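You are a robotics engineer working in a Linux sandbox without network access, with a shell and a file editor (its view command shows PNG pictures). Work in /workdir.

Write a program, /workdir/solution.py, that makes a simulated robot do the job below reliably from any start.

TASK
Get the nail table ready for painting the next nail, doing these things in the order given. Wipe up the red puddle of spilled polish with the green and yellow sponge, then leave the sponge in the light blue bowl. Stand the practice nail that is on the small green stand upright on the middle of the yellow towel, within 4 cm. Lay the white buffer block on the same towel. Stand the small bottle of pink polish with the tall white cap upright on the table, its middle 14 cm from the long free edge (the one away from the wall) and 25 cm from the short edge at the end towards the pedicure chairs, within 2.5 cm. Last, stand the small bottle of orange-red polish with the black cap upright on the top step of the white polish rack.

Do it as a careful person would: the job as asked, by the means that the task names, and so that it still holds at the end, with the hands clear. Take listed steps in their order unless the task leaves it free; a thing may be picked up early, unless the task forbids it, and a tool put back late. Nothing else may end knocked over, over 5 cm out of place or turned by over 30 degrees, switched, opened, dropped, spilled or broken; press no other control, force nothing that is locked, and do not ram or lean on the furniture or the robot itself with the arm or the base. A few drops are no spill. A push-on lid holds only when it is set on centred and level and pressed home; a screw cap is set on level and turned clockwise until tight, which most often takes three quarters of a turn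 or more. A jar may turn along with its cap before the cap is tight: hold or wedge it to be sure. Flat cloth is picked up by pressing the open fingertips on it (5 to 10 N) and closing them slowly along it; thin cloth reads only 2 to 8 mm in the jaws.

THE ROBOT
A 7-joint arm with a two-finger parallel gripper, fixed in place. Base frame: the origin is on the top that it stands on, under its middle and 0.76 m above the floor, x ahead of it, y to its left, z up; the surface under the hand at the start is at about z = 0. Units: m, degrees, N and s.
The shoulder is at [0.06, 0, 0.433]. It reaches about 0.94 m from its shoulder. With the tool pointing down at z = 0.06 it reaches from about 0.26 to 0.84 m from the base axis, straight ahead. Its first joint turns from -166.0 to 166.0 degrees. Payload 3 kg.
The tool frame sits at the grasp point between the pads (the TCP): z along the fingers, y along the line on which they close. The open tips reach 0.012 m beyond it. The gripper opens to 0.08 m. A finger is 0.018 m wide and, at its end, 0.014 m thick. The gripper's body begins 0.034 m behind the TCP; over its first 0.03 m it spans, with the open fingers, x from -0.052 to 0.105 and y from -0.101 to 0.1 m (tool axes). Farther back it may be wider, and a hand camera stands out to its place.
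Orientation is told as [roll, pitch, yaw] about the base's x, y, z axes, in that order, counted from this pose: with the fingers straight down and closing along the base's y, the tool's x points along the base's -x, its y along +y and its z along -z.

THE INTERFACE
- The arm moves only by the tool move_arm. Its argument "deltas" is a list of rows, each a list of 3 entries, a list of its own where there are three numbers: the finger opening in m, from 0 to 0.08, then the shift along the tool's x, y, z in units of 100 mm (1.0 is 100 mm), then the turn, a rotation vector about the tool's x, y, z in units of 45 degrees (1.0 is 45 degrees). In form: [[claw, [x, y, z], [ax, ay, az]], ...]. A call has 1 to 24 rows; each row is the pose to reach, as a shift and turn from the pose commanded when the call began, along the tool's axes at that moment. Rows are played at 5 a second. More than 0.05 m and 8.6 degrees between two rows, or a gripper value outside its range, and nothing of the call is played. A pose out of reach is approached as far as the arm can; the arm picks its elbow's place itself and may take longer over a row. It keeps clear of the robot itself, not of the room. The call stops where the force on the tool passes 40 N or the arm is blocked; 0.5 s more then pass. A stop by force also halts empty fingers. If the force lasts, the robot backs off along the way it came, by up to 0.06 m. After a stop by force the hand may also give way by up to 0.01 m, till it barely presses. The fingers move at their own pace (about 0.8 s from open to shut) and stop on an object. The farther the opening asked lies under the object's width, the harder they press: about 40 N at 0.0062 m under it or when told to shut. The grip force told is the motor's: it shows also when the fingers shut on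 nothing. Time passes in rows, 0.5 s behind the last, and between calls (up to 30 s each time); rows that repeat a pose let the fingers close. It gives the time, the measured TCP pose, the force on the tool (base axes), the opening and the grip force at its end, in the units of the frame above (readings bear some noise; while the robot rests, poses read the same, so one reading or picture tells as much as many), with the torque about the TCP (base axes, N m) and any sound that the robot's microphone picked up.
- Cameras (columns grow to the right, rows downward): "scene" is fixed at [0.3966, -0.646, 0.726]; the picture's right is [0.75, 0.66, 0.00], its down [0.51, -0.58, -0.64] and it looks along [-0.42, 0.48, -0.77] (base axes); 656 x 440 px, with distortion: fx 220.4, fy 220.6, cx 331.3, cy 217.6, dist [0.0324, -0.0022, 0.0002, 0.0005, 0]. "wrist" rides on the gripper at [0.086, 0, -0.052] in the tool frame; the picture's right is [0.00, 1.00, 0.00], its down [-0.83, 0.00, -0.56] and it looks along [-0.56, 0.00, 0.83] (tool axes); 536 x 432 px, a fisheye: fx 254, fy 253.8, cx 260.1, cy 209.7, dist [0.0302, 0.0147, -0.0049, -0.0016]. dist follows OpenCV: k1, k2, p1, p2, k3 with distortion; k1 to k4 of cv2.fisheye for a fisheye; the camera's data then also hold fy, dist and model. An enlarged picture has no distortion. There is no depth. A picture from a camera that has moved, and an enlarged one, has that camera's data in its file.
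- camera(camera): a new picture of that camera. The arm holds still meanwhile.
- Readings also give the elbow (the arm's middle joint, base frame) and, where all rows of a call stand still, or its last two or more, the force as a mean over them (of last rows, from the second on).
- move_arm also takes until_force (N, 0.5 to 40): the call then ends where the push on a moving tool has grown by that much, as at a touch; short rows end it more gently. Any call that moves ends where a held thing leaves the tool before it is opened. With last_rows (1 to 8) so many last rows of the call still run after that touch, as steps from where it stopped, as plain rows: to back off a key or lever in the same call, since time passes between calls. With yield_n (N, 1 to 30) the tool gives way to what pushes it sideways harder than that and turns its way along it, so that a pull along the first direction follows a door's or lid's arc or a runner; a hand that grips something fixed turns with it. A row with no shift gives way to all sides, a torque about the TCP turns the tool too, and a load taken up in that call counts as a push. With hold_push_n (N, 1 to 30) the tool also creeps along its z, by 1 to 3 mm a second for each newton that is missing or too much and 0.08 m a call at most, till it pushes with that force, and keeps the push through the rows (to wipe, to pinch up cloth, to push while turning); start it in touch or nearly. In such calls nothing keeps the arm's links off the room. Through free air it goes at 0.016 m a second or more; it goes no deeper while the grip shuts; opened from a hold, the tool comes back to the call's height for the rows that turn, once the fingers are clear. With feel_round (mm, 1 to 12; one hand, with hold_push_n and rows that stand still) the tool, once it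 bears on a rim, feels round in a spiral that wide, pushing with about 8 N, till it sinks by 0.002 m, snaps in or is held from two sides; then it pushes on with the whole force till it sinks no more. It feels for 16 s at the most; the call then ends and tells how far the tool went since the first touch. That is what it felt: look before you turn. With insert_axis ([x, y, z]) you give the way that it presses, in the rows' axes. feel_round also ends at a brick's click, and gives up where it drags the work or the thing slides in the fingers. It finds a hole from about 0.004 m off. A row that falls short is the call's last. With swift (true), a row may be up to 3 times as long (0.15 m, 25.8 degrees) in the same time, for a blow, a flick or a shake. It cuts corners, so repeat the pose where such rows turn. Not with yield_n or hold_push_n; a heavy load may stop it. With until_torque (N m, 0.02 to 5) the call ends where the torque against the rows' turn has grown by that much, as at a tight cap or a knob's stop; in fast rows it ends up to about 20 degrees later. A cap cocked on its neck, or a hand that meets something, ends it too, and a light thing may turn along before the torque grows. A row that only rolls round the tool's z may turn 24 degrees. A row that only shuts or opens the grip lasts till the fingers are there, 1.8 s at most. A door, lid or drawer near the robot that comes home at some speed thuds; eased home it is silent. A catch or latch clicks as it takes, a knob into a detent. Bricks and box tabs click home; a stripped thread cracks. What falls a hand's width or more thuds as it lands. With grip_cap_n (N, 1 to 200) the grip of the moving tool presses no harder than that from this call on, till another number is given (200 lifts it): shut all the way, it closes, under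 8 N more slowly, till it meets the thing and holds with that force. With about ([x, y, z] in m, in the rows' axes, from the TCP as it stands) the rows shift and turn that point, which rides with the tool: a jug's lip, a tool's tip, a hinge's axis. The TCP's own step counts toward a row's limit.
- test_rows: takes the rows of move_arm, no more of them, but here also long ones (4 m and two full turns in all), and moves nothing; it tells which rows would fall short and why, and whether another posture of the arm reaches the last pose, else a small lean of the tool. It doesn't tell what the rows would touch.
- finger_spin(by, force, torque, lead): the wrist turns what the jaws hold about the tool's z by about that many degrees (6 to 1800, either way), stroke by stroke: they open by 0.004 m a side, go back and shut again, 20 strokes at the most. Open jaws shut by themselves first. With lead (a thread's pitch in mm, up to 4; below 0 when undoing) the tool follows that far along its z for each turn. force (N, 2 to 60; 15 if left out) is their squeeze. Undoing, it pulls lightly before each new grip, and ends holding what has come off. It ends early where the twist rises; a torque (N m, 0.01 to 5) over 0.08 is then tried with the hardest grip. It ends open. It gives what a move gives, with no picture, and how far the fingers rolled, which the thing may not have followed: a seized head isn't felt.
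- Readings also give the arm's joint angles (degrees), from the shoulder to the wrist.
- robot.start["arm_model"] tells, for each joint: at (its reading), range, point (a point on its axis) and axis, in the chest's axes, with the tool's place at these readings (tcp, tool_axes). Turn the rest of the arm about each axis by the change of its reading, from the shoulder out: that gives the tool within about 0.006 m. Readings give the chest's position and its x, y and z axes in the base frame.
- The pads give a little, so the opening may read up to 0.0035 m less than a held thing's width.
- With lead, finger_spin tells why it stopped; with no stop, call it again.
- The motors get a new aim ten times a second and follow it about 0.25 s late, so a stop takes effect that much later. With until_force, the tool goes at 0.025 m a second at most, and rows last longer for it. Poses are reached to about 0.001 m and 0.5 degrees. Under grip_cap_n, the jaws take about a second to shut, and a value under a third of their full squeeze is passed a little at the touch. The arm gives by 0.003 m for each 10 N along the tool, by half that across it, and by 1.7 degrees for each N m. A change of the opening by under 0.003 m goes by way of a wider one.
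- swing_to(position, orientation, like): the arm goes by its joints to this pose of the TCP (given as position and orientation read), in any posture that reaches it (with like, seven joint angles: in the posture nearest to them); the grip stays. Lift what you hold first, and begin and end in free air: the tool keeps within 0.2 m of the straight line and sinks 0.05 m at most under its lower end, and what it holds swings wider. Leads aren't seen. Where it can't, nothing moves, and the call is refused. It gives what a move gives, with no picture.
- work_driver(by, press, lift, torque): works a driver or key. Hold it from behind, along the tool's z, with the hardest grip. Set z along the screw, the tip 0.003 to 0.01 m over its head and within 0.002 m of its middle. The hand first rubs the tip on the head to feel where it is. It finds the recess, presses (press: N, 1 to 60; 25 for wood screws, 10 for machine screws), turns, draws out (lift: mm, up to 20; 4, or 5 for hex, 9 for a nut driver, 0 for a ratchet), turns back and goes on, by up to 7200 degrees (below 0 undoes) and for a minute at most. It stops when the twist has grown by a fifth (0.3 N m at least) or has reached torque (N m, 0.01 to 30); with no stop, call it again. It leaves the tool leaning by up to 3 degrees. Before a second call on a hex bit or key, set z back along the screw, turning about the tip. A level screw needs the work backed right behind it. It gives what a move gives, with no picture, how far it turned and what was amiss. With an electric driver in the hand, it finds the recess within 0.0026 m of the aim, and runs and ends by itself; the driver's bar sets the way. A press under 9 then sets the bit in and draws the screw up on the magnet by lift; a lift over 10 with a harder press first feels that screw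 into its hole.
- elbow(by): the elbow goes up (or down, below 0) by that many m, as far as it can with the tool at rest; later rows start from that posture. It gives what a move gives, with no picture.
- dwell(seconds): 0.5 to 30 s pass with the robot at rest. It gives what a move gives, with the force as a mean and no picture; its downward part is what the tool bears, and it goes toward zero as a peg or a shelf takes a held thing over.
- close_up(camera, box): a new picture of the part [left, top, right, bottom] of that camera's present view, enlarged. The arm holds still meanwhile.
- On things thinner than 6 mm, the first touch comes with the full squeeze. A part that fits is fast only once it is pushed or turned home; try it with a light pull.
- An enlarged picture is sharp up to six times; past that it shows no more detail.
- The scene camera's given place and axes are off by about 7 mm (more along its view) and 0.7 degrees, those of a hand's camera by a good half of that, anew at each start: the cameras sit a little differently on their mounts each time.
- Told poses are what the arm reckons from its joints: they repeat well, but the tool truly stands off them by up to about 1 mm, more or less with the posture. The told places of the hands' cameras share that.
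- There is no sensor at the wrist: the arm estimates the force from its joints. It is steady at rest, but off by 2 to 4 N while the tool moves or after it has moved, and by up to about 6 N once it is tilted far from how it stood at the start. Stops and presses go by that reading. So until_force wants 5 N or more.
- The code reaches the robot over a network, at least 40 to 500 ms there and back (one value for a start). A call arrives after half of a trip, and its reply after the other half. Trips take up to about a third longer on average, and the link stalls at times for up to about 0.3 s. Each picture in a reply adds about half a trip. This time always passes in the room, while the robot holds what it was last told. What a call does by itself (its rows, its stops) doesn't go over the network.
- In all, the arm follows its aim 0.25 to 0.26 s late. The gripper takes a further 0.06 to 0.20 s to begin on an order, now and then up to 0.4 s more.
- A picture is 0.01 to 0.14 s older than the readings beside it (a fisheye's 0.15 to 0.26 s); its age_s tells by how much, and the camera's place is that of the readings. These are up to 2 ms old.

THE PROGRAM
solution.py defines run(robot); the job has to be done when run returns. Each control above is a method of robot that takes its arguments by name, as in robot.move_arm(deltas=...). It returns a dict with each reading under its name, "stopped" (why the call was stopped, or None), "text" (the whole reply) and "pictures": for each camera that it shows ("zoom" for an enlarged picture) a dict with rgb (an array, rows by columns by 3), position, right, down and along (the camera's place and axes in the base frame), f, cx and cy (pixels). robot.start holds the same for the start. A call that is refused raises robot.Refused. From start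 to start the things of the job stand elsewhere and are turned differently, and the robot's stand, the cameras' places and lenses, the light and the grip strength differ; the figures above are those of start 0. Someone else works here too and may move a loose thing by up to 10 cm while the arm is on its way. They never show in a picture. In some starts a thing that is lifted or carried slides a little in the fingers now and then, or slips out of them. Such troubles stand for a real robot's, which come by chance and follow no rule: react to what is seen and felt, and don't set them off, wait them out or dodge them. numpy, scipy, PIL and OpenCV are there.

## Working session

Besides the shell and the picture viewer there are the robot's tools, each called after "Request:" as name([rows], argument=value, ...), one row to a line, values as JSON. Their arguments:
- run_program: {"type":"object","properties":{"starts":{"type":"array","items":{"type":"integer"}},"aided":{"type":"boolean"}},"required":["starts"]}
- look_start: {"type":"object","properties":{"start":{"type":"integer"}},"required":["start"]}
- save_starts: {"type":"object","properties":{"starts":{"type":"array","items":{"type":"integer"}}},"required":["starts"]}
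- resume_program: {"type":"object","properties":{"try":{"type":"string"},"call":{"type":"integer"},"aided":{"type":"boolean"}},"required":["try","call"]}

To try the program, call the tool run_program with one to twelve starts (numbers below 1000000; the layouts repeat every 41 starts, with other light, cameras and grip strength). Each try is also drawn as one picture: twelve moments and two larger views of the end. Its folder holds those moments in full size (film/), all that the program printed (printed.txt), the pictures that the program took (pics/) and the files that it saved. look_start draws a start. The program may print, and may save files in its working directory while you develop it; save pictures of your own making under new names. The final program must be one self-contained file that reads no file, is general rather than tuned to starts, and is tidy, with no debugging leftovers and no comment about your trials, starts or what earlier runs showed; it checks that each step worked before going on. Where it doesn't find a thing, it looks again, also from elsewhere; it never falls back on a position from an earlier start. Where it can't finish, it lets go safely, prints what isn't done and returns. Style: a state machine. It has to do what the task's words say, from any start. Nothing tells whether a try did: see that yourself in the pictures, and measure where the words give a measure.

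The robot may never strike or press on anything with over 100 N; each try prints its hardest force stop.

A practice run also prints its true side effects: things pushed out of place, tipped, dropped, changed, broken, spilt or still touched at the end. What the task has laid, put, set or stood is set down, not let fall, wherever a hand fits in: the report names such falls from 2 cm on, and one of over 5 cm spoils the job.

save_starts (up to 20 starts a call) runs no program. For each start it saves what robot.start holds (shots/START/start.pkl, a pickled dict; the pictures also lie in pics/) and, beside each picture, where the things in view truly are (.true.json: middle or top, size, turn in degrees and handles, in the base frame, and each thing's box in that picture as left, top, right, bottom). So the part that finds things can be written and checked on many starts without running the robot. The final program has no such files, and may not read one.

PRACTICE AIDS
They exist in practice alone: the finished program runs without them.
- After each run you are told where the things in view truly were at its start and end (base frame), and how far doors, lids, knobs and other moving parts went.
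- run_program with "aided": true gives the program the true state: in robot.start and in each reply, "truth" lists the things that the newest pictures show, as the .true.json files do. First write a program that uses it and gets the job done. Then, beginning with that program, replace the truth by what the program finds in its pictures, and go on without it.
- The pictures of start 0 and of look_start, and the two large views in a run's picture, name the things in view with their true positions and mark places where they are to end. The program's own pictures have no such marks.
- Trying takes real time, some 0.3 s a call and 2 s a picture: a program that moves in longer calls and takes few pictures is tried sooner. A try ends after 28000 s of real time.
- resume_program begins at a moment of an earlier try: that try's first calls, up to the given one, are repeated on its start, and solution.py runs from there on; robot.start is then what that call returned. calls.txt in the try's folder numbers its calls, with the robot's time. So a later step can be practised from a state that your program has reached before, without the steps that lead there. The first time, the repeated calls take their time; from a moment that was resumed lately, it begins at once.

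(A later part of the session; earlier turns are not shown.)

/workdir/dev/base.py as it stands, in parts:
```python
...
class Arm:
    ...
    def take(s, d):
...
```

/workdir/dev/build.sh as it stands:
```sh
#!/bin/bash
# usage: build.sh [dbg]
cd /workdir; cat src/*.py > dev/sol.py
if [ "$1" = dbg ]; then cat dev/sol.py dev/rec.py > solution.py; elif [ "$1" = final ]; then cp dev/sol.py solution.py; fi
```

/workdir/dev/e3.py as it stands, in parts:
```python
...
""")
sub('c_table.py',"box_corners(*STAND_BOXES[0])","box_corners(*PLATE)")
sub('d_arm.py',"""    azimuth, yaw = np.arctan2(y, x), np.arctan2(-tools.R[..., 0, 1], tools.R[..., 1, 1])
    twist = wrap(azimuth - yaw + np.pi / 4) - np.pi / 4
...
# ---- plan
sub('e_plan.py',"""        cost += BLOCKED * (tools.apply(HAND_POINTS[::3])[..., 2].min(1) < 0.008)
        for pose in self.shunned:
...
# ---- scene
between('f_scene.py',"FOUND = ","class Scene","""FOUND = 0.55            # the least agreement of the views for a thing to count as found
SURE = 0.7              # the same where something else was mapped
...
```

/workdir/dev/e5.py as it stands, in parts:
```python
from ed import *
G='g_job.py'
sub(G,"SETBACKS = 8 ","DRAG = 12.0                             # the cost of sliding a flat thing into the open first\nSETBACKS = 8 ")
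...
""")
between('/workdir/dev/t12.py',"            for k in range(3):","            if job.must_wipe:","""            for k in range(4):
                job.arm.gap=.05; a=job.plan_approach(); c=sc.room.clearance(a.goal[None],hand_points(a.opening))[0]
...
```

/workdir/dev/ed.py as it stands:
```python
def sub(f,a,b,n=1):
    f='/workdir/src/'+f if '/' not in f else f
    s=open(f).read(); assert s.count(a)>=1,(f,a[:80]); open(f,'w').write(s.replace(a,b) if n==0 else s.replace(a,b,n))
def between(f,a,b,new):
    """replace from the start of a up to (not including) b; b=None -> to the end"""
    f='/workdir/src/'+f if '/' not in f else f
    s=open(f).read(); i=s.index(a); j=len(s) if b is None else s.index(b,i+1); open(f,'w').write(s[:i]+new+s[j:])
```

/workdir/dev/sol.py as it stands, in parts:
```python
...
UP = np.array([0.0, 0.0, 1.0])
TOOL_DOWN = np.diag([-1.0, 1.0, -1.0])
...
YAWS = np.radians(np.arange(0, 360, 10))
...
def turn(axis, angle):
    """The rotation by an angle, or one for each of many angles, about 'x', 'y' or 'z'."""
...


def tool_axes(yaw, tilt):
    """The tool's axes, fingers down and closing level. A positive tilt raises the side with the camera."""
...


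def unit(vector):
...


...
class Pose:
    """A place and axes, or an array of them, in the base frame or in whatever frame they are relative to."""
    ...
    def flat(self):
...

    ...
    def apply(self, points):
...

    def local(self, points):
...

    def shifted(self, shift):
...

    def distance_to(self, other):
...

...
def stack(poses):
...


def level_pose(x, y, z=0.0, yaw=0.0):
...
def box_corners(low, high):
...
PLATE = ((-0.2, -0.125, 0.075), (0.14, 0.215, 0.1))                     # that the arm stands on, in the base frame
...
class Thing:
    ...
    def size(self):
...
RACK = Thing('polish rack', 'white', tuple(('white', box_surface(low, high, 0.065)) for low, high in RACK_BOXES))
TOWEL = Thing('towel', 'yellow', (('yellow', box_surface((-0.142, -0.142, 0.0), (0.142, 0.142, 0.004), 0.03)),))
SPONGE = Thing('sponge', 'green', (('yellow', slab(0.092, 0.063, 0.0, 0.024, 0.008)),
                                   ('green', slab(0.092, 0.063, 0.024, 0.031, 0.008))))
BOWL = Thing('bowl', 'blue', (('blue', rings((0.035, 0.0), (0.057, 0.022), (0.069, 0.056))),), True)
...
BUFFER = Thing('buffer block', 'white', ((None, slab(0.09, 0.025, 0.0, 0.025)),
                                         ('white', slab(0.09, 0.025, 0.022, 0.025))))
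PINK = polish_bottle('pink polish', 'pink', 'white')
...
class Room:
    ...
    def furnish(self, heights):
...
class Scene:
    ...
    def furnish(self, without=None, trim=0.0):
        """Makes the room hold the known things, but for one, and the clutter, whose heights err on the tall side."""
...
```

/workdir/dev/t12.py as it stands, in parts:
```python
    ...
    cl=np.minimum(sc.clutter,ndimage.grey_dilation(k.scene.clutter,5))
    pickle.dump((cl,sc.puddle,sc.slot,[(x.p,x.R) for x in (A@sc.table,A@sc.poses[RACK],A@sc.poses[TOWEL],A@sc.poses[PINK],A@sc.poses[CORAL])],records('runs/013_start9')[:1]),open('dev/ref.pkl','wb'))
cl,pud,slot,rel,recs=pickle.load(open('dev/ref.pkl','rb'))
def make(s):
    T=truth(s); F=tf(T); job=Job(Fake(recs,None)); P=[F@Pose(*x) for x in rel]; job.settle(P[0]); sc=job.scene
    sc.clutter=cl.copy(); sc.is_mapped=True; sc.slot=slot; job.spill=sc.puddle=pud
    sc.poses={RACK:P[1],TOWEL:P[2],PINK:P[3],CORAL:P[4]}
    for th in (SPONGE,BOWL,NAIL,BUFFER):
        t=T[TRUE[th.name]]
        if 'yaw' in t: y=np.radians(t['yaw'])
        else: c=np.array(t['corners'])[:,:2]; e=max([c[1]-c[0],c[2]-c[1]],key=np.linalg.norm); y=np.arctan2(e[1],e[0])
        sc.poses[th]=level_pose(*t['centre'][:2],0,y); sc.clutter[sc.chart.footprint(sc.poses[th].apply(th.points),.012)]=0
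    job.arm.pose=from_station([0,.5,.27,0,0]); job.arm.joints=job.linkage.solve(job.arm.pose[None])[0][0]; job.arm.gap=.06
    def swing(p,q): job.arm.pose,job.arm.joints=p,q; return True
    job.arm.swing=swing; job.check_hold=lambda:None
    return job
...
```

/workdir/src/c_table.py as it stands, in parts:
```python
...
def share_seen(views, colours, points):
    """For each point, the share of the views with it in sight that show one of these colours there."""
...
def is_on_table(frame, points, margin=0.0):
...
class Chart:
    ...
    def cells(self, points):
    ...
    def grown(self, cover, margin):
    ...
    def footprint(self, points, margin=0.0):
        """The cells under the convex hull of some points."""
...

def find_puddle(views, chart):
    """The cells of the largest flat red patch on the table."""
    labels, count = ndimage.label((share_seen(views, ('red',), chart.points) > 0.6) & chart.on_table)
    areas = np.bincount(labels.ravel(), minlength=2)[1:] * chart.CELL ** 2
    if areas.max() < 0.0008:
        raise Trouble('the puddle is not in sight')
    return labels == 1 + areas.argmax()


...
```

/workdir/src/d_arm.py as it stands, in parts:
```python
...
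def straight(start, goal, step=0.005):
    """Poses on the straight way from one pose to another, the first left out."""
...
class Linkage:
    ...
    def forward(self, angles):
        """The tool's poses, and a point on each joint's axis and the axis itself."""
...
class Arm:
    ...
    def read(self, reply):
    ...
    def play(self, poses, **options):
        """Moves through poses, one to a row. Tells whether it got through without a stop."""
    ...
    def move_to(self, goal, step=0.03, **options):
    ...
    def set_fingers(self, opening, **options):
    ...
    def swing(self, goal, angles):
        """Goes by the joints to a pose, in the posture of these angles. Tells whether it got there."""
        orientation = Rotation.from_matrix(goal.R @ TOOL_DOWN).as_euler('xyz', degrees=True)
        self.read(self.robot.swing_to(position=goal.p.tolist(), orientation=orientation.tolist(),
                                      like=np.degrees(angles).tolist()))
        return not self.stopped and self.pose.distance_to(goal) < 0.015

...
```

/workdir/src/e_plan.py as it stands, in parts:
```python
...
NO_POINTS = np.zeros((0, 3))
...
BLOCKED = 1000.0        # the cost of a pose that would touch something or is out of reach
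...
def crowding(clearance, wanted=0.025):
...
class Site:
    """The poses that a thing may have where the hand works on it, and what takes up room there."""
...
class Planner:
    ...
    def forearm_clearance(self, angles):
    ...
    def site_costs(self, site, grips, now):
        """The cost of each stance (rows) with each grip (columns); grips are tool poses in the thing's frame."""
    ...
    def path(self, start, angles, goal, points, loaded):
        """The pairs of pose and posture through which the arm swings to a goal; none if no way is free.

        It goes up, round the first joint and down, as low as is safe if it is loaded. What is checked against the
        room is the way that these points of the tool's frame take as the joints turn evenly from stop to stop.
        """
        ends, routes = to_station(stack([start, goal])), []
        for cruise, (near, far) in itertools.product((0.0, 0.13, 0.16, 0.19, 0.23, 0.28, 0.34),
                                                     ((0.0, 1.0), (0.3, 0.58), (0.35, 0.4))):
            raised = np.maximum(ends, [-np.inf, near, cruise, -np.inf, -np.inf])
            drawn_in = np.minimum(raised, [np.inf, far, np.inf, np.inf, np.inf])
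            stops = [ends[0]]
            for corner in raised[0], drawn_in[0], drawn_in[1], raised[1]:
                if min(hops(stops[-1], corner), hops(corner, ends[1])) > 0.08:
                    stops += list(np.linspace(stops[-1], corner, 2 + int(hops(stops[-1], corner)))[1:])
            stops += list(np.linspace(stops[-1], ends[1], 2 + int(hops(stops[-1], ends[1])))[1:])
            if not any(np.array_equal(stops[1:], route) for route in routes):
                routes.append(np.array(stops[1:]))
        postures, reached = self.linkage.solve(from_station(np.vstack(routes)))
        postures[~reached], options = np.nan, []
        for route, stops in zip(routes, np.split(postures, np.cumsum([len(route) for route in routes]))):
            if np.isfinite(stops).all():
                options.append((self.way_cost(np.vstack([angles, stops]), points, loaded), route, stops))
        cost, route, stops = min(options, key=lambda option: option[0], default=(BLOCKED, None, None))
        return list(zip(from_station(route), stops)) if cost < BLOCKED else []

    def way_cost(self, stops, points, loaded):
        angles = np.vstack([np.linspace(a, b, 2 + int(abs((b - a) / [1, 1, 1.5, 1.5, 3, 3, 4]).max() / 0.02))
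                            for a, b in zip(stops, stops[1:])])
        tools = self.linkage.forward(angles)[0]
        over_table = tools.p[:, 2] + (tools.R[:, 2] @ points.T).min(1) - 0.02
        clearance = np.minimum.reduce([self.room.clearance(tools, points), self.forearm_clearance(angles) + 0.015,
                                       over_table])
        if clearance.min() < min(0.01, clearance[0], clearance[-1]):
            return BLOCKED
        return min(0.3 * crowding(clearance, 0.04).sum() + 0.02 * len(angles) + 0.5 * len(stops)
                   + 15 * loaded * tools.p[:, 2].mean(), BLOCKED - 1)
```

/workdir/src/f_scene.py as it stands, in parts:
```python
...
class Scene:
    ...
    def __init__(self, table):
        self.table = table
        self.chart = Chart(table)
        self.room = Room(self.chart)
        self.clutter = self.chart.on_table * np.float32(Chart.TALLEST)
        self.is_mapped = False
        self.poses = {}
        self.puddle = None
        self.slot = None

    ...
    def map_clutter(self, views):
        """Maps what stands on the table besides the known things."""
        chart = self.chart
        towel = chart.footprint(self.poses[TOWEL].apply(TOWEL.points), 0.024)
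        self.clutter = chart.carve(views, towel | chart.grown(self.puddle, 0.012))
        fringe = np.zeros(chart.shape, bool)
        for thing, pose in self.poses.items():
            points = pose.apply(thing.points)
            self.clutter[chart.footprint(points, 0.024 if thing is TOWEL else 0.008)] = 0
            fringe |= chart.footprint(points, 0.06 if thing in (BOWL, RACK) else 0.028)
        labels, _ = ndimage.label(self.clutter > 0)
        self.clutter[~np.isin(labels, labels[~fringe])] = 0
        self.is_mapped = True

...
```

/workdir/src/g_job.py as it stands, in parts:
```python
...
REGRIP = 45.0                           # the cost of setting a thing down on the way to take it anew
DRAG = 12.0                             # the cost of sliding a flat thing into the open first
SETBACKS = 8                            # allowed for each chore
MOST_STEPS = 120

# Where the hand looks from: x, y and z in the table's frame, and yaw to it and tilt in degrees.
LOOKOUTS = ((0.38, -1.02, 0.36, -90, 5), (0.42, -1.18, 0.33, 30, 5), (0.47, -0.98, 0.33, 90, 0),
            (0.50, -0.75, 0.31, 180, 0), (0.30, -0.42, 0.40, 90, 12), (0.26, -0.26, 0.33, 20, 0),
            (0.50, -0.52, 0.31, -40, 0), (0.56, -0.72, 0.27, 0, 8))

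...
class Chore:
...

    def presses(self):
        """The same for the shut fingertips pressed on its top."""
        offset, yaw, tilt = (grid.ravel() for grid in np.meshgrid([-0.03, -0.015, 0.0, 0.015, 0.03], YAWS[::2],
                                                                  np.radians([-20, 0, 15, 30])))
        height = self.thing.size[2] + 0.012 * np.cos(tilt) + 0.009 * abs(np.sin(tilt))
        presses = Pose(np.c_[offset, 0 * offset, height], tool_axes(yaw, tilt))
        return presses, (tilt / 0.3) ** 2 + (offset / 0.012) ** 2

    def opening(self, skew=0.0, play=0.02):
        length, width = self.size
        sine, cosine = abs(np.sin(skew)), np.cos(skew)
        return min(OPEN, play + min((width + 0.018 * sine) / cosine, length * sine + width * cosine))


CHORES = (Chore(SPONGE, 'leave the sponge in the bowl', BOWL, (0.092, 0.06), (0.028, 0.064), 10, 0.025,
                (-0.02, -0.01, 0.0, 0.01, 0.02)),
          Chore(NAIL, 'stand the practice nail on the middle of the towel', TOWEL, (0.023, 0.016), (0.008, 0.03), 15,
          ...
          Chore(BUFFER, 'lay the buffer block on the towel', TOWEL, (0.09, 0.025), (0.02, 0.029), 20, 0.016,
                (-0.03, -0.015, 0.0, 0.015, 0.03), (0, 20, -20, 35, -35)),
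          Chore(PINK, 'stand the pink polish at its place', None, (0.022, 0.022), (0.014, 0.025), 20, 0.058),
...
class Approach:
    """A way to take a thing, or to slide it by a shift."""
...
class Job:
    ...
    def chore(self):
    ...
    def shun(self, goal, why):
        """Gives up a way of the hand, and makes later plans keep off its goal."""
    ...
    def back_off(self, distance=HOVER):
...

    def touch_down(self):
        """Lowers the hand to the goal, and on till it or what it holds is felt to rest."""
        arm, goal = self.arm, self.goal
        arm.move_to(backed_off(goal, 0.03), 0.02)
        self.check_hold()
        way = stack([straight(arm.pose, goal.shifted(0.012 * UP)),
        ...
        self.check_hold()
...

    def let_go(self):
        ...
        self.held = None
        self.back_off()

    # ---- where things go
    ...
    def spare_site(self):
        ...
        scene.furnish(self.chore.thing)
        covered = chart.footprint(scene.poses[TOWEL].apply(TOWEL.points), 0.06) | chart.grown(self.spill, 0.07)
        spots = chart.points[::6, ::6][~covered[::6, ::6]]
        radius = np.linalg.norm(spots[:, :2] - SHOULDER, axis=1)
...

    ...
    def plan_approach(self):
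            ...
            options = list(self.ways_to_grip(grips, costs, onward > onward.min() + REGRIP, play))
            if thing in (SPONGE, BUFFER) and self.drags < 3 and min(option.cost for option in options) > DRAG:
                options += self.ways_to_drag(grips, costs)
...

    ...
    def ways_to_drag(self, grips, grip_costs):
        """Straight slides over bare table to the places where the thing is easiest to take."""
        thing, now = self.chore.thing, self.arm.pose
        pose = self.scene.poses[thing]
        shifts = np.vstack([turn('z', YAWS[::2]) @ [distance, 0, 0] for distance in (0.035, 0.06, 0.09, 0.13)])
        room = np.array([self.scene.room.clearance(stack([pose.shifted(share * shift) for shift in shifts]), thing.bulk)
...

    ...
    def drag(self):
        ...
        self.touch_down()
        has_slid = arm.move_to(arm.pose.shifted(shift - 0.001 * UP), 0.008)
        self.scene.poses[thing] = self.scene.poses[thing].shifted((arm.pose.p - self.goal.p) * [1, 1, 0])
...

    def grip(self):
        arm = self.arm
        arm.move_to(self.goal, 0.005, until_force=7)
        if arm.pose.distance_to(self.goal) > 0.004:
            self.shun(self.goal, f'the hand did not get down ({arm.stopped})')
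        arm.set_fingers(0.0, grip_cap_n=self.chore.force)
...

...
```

Request:
run_program(starts=[6], aided=true)

```text
start 6: the program ran to its end; ended at 131 s after 78 calls; force stops 1, the hardest at 40 N; side effects: sponge was laid on the spill, not wiped over it; picture: runs/021_start6/film.png
truly, at the start (base frame, m): sponge middle [0.323, 0.018, 0.016]; soak bowl middle [0.24, -0.21, 0.028], turned 0.0 degrees; practice nail on the green stand middle [0.324, 0.297, 0.013], turned 57.0 degrees; yellow hand towel middle [0.287, 0.782, 0.003], its own corners [[0.133, 0.632, 0.003], [0.415, 0.627, 0.003], [0.431, 0.914, 0.003], [0.148, 0.92, 0.003]], 100% lying open; white buffer block middle [0.172, 0.462, 0.013], turned -75.0 degrees; pink polish middle [0.2, 0.3, 0.025], turned -90.0 degrees; nail table top [0.255, 0.225, 0.0], turned 0.0 degrees; coral polish middle [0.26, 0.23, 0.025], turned -70.0 degrees; top step of the polish rack top [0.568, 0.174, 0.061], turned -17.0 degrees; lilac polish brush cap middle [0.534, 0.054, 0.104], turned -116.0 degrees; yellow polish brush cap middle [0.55, 0.107, 0.104], turned -96.0 degrees; teal polish brush cap middle [0.565, 0.159, 0.104], turned -111.0 degrees; lilac polish middle [0.534, 0.054, 0.087], turned -116.0 degrees; plum polish brush cap middle [0.471, 0.068, 0.054], turned -107.0 degrees; yellow polish middle [0.55, 0.107, 0.087], turned -96.0 degrees; navy polish brush cap middle [0.49, 0.13, 0.054], turned -98.0 degrees
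truly, at the end (base frame, m): sponge middle [0.323, 0.018, 0.016]; soak bowl middle [0.24, -0.21, 0.028], turned 0.0 degrees; practice nail on the green stand middle [0.324, 0.297, 0.013], turned 57.0 degrees; yellow hand towel middle [0.287, 0.782, 0.003], its own corners [[0.133, 0.632, 0.003], [0.415, 0.627, 0.003], [0.431, 0.914, 0.003], [0.148, 0.92, 0.003]], 100% lying open; white buffer block middle [0.155, 0.473, 0.013], turned -75.0 degrees; pink polish middle [0.2, 0.3, 0.025], turned -90.0 degrees; nail table top [0.255, 0.225, 0.0], turned 0.0 degrees; coral polish middle [0.26, 0.23, 0.025], turned -70.0 degrees; pink polish brush cap middle [0.2, 0.3, 0.042], turned -90.0 degrees; nail lamp middle [0.4, 0.5, 0.049], turned 0.0 degrees; coral polish brush cap middle [0.26, 0.23, 0.042], turned -70.0 degrees; practice nail on the gold stand middle [0.185, 0.14, 0.013], turned 0.0 degrees; black polish brush cap middle [0.545, 0.317, 0.054], turned -104.0 degrees; practice nail on the grey stand middle [0.197, 0.065, 0.013], turned 0.0 degrees; black polish middle [0.545, 0.317, 0.037], turned -104.0 degrees; white polish brush cap middle [0.527, 0.254, 0.054], turned -100.0 degrees
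truly, parts that move: nail lamp key slides from 0 (shut) to 2 (open) mm: -0 at the start, -0 to -0 on the way, -0 at the end
7 30 180 0 sunk [ 0. -0.  0.] tool [-0.014  0.058 -0.   ] F [1.1, -2.6, 7.3] None
    thing [-0.013  0.055  0.   ] dyaw 0.0 0 [0.159, 0.517, 0.013]
7 30 20 0 sunk [0. 0. 0.] tool [ 0.035 -0.049 -0.   ] F [-2.6, 2.1, 4.3] None
    thing [ 0.031 -0.038  0.   ] dyaw 0.0 0 [0.19, 0.479, 0.013]
7 -30 200 20 sunk [0.001 0.    0.   ] tool [-0.035  0.048 -0.   ] F [0.3, 0.8, 5.7] None
    thing [-0.033  0.045  0.   ] dyaw 0.0 0 [0.157, 0.524, 0.013]
5 30 -20 -20 sunk [-0. -0.  0.] tool [-0.005 -0.059 -0.   ] F [0.3, 3.8, 7.6] None
    thing [-0.006 -0.056  0.   ] dyaw 0.0 0 [0.151, 0.468, 0.013]
7 0 160 0 sunk [0.    0.001 0.   ] tool [ 0.001  0.012 -0.   ] F [-0.5, 0.8, 1.1] stopped in row 9: the force on the tool passed its limit at 40 N (the readings are from after the stop); the commanded pose is now the measured one
    thing [0.001 0.013 0.   ] dyaw 0.0 0 [0.152, 0.481, 0.013]
7 20 0 90 sunk [ 0.    -0.     0.001] tool [ 0.014 -0.052 -0.001] F [-0.8, 4.4, 15.5] None
    thing [ 0.015 -0.054  0.   ] dyaw 0.0 0 [0.167, 0.427, 0.013]
7 20 180 90 sunk [0. 0. 0.] tool [-0.016  0.059  0.   ] F [-0.3, -1.5, 3.1] None
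    thing [-0.012  0.046  0.   ] dyaw 0.0 0 [0.155, 0.473, 0.013]
```

```bash
cd /workdir
cat > dev/e6.py <<'EOF'
from ed import *
sub('d_arm.py','''        """Goes by the joints to a pose, in the posture of these angles. Tells whether it got there."""
        orientation = Rotation.from_matrix(goal.R @ TOOL_DOWN).as_euler('xyz', degrees=True)
        self.read(self.robot.swing_to(position=goal.p.tolist(), orientation=orientation.tolist(),
                                      like=np.degrees(angles).tolist()))
''','''        """Goes to a pose in the posture of these angles or, if that is refused, straight. Tells if it got there."""
        orientation = Rotation.from_matrix(goal.R @ TOOL_DOWN).as_euler('xyz', degrees=True)
        try:
            self.read(self.robot.swing_to(position=goal.p.tolist(), orientation=orientation.tolist(),
                                          like=np.degrees(angles).tolist()))
        except self.robot.Refused:
            self.move_to(goal)
''')
between('e_plan.py','    def way_cost',None,'''    def way_cost(self, stops, points, loaded):
        angles = np.vstack([np.linspace(a, b, 2 + int(abs((b - a) / [1, 1, 1.5, 1.5, 3, 3, 4]).max() / 0.02))
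                            for a, b in zip(stops, stops[1:])])
        tools, corners = self.linkage.forward(angles)[0], self.linkage.forward(stops)[0]
        over_table = tools.p[:, 2] + (tools.R[:, 2] @ points.T).min(1) - 0.02
        clearance = np.minimum.reduce([self.room.clearance(tools, points), self.forearm_clearance(angles) + 0.015,
                                       over_table])
        least = min(0.01, clearance[0], clearance[-1])
        if loaded:
            chords = stack([straight(a, b, 0.015) for a, b in zip(corners, corners[1:])])
            clearance = np.r_[clearance, self.room.clearance(chords, points)]
        if clearance.min() < least:
            return BLOCKED
        wrist_flips = (abs(np.diff(stops, axis=0)).max(1) > 1.6).sum()
        return min(0.3 * crowding(clearance, 0.04).sum() + 0.02 * len(angles) + 0.5 * len(stops)
                   + loaded * (15 * tools.p[:, 2].mean() + 2 * wrist_flips), BLOCKED - 1)
''')
sub('e_plan.py','''        room is the way that these points of the tool's frame take as the joints turn evenly from stop to stop.
''','''        room is the way that these points of the tool's frame take as the joints turn evenly from stop to stop and,
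        as a loaded arm may not be let turn them so, also the straight way.
''')
sub('c_table.py','''

def find_puddle''','''
    def long_marks(self, views):
        """The cells of the patches that don't look like the table and are too long for spots of paint."""
        marked = (share_seen(views, ('table',), self.points + 0.003 * UP) < 0.55) & self.on_table
        labels, _ = ndimage.label(self.grown(marked & ~self.footprint(box_corners(*PLATE), 0.05), 0.004))
        lengths = [0] + [max(side.stop - side.start for side in box) for box in ndimage.find_objects(labels)]
        return np.take(lengths, labels) * self.CELL > 0.04


def patches_touching(cover, region):
    labels, _ = ndimage.label(cover)
    return cover & np.isin(labels, labels[region])


def find_puddle''')
between('f_scene.py','        fringe = np.zeros','        self.is_mapped = True','''        known, fringe = np.zeros((2, *chart.shape), bool)
        for thing, pose in self.poses.items():
            points = pose.apply(thing.points)
            known |= chart.footprint(points, 0.024 if thing is TOWEL else 0.008)
            fringe |= chart.footprint(points, 0.06 if thing in (BOWL, RACK) else 0.028)
        self.clutter *= patches_touching((self.clutter > 0) & ~known, ~fringe)
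        self.litter = patches_touching(chart.long_marks(views) & ~known & ~chart.grown(self.puddle, 0.012), ~fringe)
''')
sub('f_scene.py','"""Maps what stands on the table besides the known things."""','"""Maps what stands and lies on the table besides the known things."""')
sub('f_scene.py','''        self.is_mapped = False
''','''        self.litter = None              # the chart's cells on which something lies, however flat
        self.is_mapped = False
''')
between('g_job.py','    def presses','    def opening','''    def presses(self, direction):
        """The same for the shut fingertips pressed on its top, where it can be slid this way without tipping."""
        (length, width, height), across = self.thing.size, self.thing.size[1] / 2 - 0.02
        x, y, yaw, tilt = (grid.ravel() for grid in np.meshgrid(
            [-0.03, -0.015, 0.0, 0.015], [-across, 0.0, across] if across > 0 else [0.0], YAWS[::2],
            np.radians([-25, -12, 12, 25, 35])))
        spots = np.c_[x, y] * np.where(direction < 0, -1, 1)
        levers = ([length / 2, width / 2] - np.c_[x, y]) / (height * abs(direction) + 1e-9)
        axes = tool_axes(yaw, tilt)
        edges = axes @ np.c_[-0.009 * np.sign(tilt), 0 * tilt, 0 * tilt + 0.012][..., None]
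        presses = Pose(np.c_[spots, 0 * tilt + height] - edges[..., 0], axes)
        steady = levers.min(1) > LEVER
        return presses[steady], ((tilt / 0.4) ** 2 + (x / 0.02) ** 2 + 6 / levers.min(1))[steady]

''')
sub('g_job.py','''DRAG = 12.0                             # the cost of sliding a flat thing into the open first
''','''DRAG = 25.0                             # the cost of sliding a flat thing into the open first
LEVER = 1.3                             # least way from a dragging finger to the leading edge, in heights of the thing
''')
between('g_job.py','        shifts = np.vstack([turn','    def aim','''        shifts = np.vstack([turn('z', pose.yaw + YAWS) @ [way, 0, 0] for way in (0.035, 0.06, 0.09, 0.13, 0.18)])
        slides = [stack([pose.shifted(share * shift) for shift in shifts]) for share in np.linspace(0, 1, 13)]
        room = np.array([scene.room.clearance(slide, thing.bulk) for slide in slides])
        litter = np.array([scene.litter[scene.chart.cells(slide.apply(thing.bulk))].sum(1) for slide in slides])
        free = (room.min(0) >= min(room[0, 0], 0.008)) & (room[-1] >= 0.008) & (litter.max(0) <= litter[0])
        free &= [len(self.chore.presses(unit(shift @ pose.R)[:2])[0]) > 0 for shift in shifts]
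        free &= is_on_table(scene.table, pose.p + shifts, 0.06)
        if pose.p[2] > 0 or not free.any():
            return
        shifts, ends = shifts[free], (slides[-1][free][:, None] @ level_pose(0, 0, 0, YAWS[::18])).flat()
        costs = self.planner.site_costs(Site(ends, self.chore.opening(), thing.bulk), grips, now) + grip_costs
        costs = costs.reshape(len(shifts), -1).min(1) + 30 * np.linalg.norm(shifts, axis=1) + DRAG
        for cost, shift in zip(np.sort(costs)[:6], shifts[costs.argsort()]):
            presses, efforts = self.chore.presses(unit(shift @ pose.R)[:2])
            sweep = [share * shift @ pose.R - 0.005 * UP for share in (0, 0.25, 0.5, 0.75, 1)]
            efforts += self.planner.site_costs(Site(pose[None], 0.0, NO_POINTS, sweep), presses, now)[0]
            yield Approach(cost + efforts.min(), pose @ presses[efforts.argmin()], 0.0, shift=shift)

''')
sub('g_job.py','''        thing, now = self.chore.thing, self.arm.pose
        pose = self.scene.poses[thing]
''','''        scene, thing, now = self.scene, self.chore.thing, self.arm.pose
        pose = scene.poses[thing]
''')
between('g_job.py','        has_slid = arm.move_to','        self.back_off()\n        arm.set_fingers(self.chore','''        way = stack([arm.pose] * 4 + [straight(arm.pose, arm.pose.shifted(shift), max(0.007, np.hypot(*shift[:2]) / 15))])
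        arm.play(way, hold_push_n=7)
        self.scene.poses[thing] = self.scene.poses[thing].shifted((arm.pose.p - self.goal.p) * [1, 1, 0])
        if arm.stopped:
            self.shun(self.goal, f'the {thing.name} did not slide all the way ({arm.stopped})')
''')
sub('g_job.py','''        arm.move_to(self.goal, 0.005, until_force=7)
        if arm.pose.distance_to(self.goal) > 0.004:
''','''        self.feel_way(self.goal, 0.005, 7)
        if arm.pose.distance_to(self.goal) > 0.004:
''')
sub('g_job.py','''    def touch_down(self):''','''    def feel_way(self, goal, step, force):
        """Moves to a goal till a touch stops the hand twice at one place; the force reading also jumps by itself."""
        for attempt in range(4):
            before = self.arm.pose
            if self.arm.move_to(goal, step, until_force=force) or attempt and before.distance_to(self.arm.pose) < 0.003:
                return

    def touch_down(self):''')
sub('g_job.py','''        covered = chart.footprint(scene.poses[TOWEL].apply(TOWEL.points), 0.06) | chart.grown(self.spill, 0.07)
''','''        covered = chart.grown(chart.footprint(scene.poses[TOWEL].apply(TOWEL.points)) | self.spill | scene.litter, 0.065)
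''')
sub('g_job.py','(-0.02, -0.01, 0.0, 0.01, 0.02))','(-0.03, -0.02, -0.01, 0.0, 0.01, 0.02, 0.03))')
sub('g_job.py','self.drags < 3','self.drags < 4')
EOF
cd dev; python e6.py; cd ..; dev/build.sh dbg
python - <<'EOF'
s=open('/workdir/dev/t12.py').read()
s=s.replace("pickle.dump((cl,sc.puddle,","pickle.dump((cl,sc.litter&ndimage.binary_dilation(k.scene.litter,iterations=3),sc.puddle,").replace("cl,pud,slot,rel,recs=","cl,lit,pud,slot,rel,recs=").replace("sc.is_mapped=True;","sc.is_mapped=True; sc.litter=lit;")
open('/workdir/dev/t12.py','w').write(s)
EOF
rm dev/ref.pkl; python dev/t12.py 16; nproc; seq 0 40 | xargs -P 6 -n 7 python dev/t12.py 2>&1 | sort -n
```

```text
16 5s bu !!! the hand has no room to take the buffer block
2
4 15s pr r=0.27 tw=-36 ti=10 op=0.036 c=0.004 $9
5 24s sp r=0.22 tw=-9 ti=25 op=0.000 c=0.035 $35 DRAG[ 0.03 -0.05] r=0.29 tw=-66 ti=20 op=0.080 c=0.023 $3
9 17s sp r=0.34 tw=-21 ti=20 op=0.080 c=0.004 $11
13 15s sp r=0.32 tw=-11 ti=0 op=0.080 c=0.004 $14
14 15s bu r=0.23 tw=8 ti=10 op=0.045 c=0.004 $16
15 22s sp r=0.18 tw=-0 ti=35 op=0.000 c=0.026 $36 DRAG[-0.01 -0.06] r=0.23 tw=33 ti=20 op=0.080 c=0.026 $3 | pr r=0.29 tw=-7 ti=10 op=0.036 c=0.006 $7
16 18s bu !!! the hand has no room to take the buffer block
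17 18s sp r=0.36 tw=8 ti=20 op=0.080 c=0.004 $9 | pr r=0.44 tw=-30 ti=30 op=0.046 c=0.004 $15
21 25s sp r=0.36 tw=-25 ti=12 op=0.000 c=0.024 $35 DRAG[-0.03  0.01] r=0.32 tw=-83 ti=10 op=0.080 c=0.024 $3
22 23s sp r=0.22 tw=-5 ti=25 op=0.000 c=0.033 $36 DRAG[-0.01 -0.06] r=0.29 tw=-90 ti=20 op=0.080 c=0.026 $3
24 21s sp r=0.18 tw=5 ti=35 op=0.000 c=0.014 $47 DRAG[ 0.01 -0.03] r=0.21 tw=44 ti=20 op=0.080 c=0.004 $12
25 21s sp r=0.17 tw=4 ti=35 op=0.000 c=0.014 $40 DRAG[ 0.02 -0.09] r=0.27 tw=-78 ti=20 op=0.080 c=0.031 $4
26 16s bu r=0.27 tw=-115 ti=-20 op=0.045 c=0.004 $12
27 7s sp r=0.39 tw=-26 ti=-12 op=0.000 c=0.017 $37 DRAG[-0.05  0.03] r=0.33 tw=-79 ti=0 op=0.080 c=0.024 $3
29 21s sp r=0.19 tw=20 ti=35 op=0.000 c=0.027 $49 DRAG[ 0.01 -0.03] r=0.24 tw=-60 ti=20 op=0.080 c=0.004 $14
30 17s sp r=0.34 tw=112 ti=10 op=0.080 c=0.004 $11
33 21s sp r=0.17 tw=11 ti=35 op=0.000 c=0.020 $44 DRAG[ 0.05 -0.03] r=0.23 tw=-35 ti=20 op=0.080 c=0.004 $10
34 14s pr r=0.48 tw=-4 ti=-20 op=0.036 c=0.004 $12
37 27s sp r=0.21 tw=7 ti=35 op=0.000 c=0.038 $37 DRAG[0.06 0.02] r=0.28 tw=-90 ti=20 op=0.080 c=0.037 $3
```

```bash
cd /workdir; cat > dev/x.py <<'EOF'
from t12 import *
job=make(16); job.chores=job.chores[2:]; job.spill=job.spill*False; scene=job.scene; thing=BUFFER; pose=scene.poses[thing]; scene.furnish(thing)
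print(pose.p,scene.table.local(pose.p),np.degrees(pose.yaw), scene.poses[PINK].p)
D=(0.035, 0.06, 0.09, 0.13, 0.18)
shifts = np.vstack([turn('z', pose.yaw + YAWS) @ [way, 0, 0] for way in D])
slides = [stack([pose.shifted(share * shift) for shift in shifts]) for share in np.linspace(0, 1, 13)]
room = np.array([scene.room.clearance(slide, thing.bulk) for slide in slides])
litter = np.array([scene.litter[scene.chart.cells(slide.apply(thing.bulk))].sum(1) for slide in slides])
grips,gc=job.chore.grips()
for i,sh in enumerate(shifts):
    pr,ef=job.chore.presses(unit(sh @ pose.R)[:2])
    if len(pr) and is_on_table(scene.table,pose.p+sh,.06):
        ends=pose.shifted(sh)@level_pose(0,0,0,YAWS[::18])
        c=(job.planner.site_costs(Site(ends,job.chore.opening(),thing.bulk),grips,job.arm.pose)+gc).min()
        sweep = [share * sh @ pose.R - 0.005 * UP for share in (0, 0.25, 0.5, 0.75, 1)]
        e=(ef+job.planner.site_costs(Site(pose[None], 0.0, NO_POINTS, sweep), pr, job.arm.pose)[0]).min()
        print(sh.round(3),i%36*10,f'room {room[:,i].min():.3f} {room[-1,i]:.3f} lit {litter[:,i].max()} grip {c:.0f} press {e:.0f}')
EOF
python dev/x.py
```

```text
[-0.021  0.24   0.   ] [ 0.1002 -0.5156  0.    ] 156.0 [0.1995 0.1018 0.    ]
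[-0.032  0.014  0.   ] 0 room 0.051 0.052 lit 0 grip 1009 press 11
[-0.034  0.008  0.   ] 10 room 0.051 0.051 lit 0 grip 1009 press 11
[-0.035  0.002  0.   ] 20 room 0.051 0.051 lit 0 grip 1009 press 13
[ 0.025 -0.024  0.   ] 160 room 0.051 0.051 lit 0 grip 1009 press 1013
[ 0.029 -0.02   0.   ] 170 room 0.051 0.051 lit 0 grip 1009 press 1012
[ 0.032 -0.014  0.   ] 180 room 0.051 0.051 lit 0 grip 1009 press 1012
[ 0.034 -0.008  0.   ] 190 room 0.051 0.051 lit 0 grip 1009 press 12
[ 0.035 -0.002  0.   ] 200 room 0.051 0.051 lit 0 grip 1009 press 11
[-0.025  0.024  0.   ] 340 room 0.051 0.054 lit 0 grip 1009 press 13
[-0.029  0.02   0.   ] 350 room 0.051 0.053 lit 0 grip 1009 press 11
[ 0.043 -0.042  0.   ] 160 room 0.051 0.051 lit 0 grip 1009 press 1013
[ 0.05  -0.034  0.   ] 170 room 0.051 0.051 lit 0 grip 1009 press 1012
[ 0.055 -0.024  0.   ] 180 room 0.051 0.051 lit 0 grip 1009 press 1012
[ 0.058 -0.015  0.   ] 190 room 0.051 0.051 lit 0 grip 1009 press 1012
[ 0.06  -0.004  0.   ] 200 room 0.051 0.051 lit 0 grip 1009 press 12
[ 0.065 -0.063  0.   ] 160 room 0.050 0.050 lit 0 grip 1009 press 1013
[ 0.075 -0.05   0.   ] 170 room 0.051 0.051 lit 0 grip 1009 press 1012
[ 0.082 -0.037  0.   ] 180 room 0.051 0.051 lit 0 grip 1009 press 1012
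[ 0.087 -0.022  0.   ] 190 room 0.051 0.051 lit 0 grip 1009 press 1012
[ 0.09  -0.006  0.   ] 200 room 0.051 0.051 lit 0 grip 1009 press 12
[ 0.094 -0.09   0.   ] 160 room 0.023 0.023 lit 0 grip 1009 press 1013
[ 0.108 -0.073  0.   ] 170 room 0.044 0.044 lit 0 grip 1009 press 1012
[ 0.119 -0.053  0.   ] 180 room 0.051 0.051 lit 0 grip 1009 press 1012
[ 0.126 -0.031  0.   ] 190 room 0.051 0.051 lit 0 grip 1009 press 1012
[ 0.13  -0.009  0.   ] 200 room 0.051 0.051 lit 0 grip 1009 press 12
[ 0.129 -0.125  0.   ] 160 room 0.000 0.000 lit 0 grip 1034 press 1013
[ 0.149 -0.101  0.   ] 170 room 0.016 0.016 lit 0 grip 1009 press 1012
[ 0.164 -0.073  0.   ] 180 room 0.025 0.025 lit 0 grip 1009 press 1012
[ 0.175 -0.044  0.   ] 190 room 0.049 0.049 lit 0 grip 1009 press 1012
[ 0.18  -0.013  0.   ] 200 room 0.051 0.051 lit 0 grip 1009 press 12
```

```bash
cd /workdir; cat > dev/e7.py <<'EOF'
from ed import *
sub('g_job.py','''LEVER = 1.3                             # least way from a dragging finger to the leading edge, in heights of the thing
''','')
sub('g_job.py','''in degrees

    def grips''','''in degrees
    lever: float = None                 # if it may be dragged: least way from finger to leading edge, in its heights

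    def grips''')
sub('g_job.py','> LEVER','> self.lever')
sub('g_job.py','0.01, 0.02, 0.03)),','0.01, 0.02, 0.03), lever=1.3),')
sub('g_job.py','(0, 20, -20, 35, -35)),','(0, 20, -20, 35, -35), lever=0.45),')
sub('g_job.py','if thing in (SPONGE, BUFFER) and self.drags','if self.chore.lever and self.drags')
sub('g_job.py','''        arm.play(way, hold_push_n=7)
        self.scene.poses[thing] = self.scene.poses[thing].shifted((arm.pose.p - self.goal.p) * [1, 1, 0])
        if arm.stopped:
            self.shun(self.goal, f'the {thing.name} did not slide all the way ({arm.stopped})')
''','''        arm.play(way, hold_push_n=6, until_force=20)
        self.scene.poses[thing] = self.scene.poses[thing].shifted((arm.pose.p - self.goal.p) * [1, 1, 0])
''')
EOF
cd dev; python e7.py; cd ..; dev/build.sh dbg; python dev/t12.py 16 22 26 10 32
```

```text
16 5s bu r=0.26 tw=35 ti=35 op=0.000 c=0.011 $47 DRAG[-0.04  0.12] r=0.38 tw=-48 ti=-10 op=0.045 c=0.035 $3 !!! there is no free way
22 7s sp r=0.22 tw=-5 ti=25 op=0.000 c=0.033 $36 DRAG[-0.01 -0.06] r=0.29 tw=-90 ti=20 op=0.080 c=0.026 $3
26 5s bu r=0.27 tw=-115 ti=-20 op=0.045 c=0.004 $12
```

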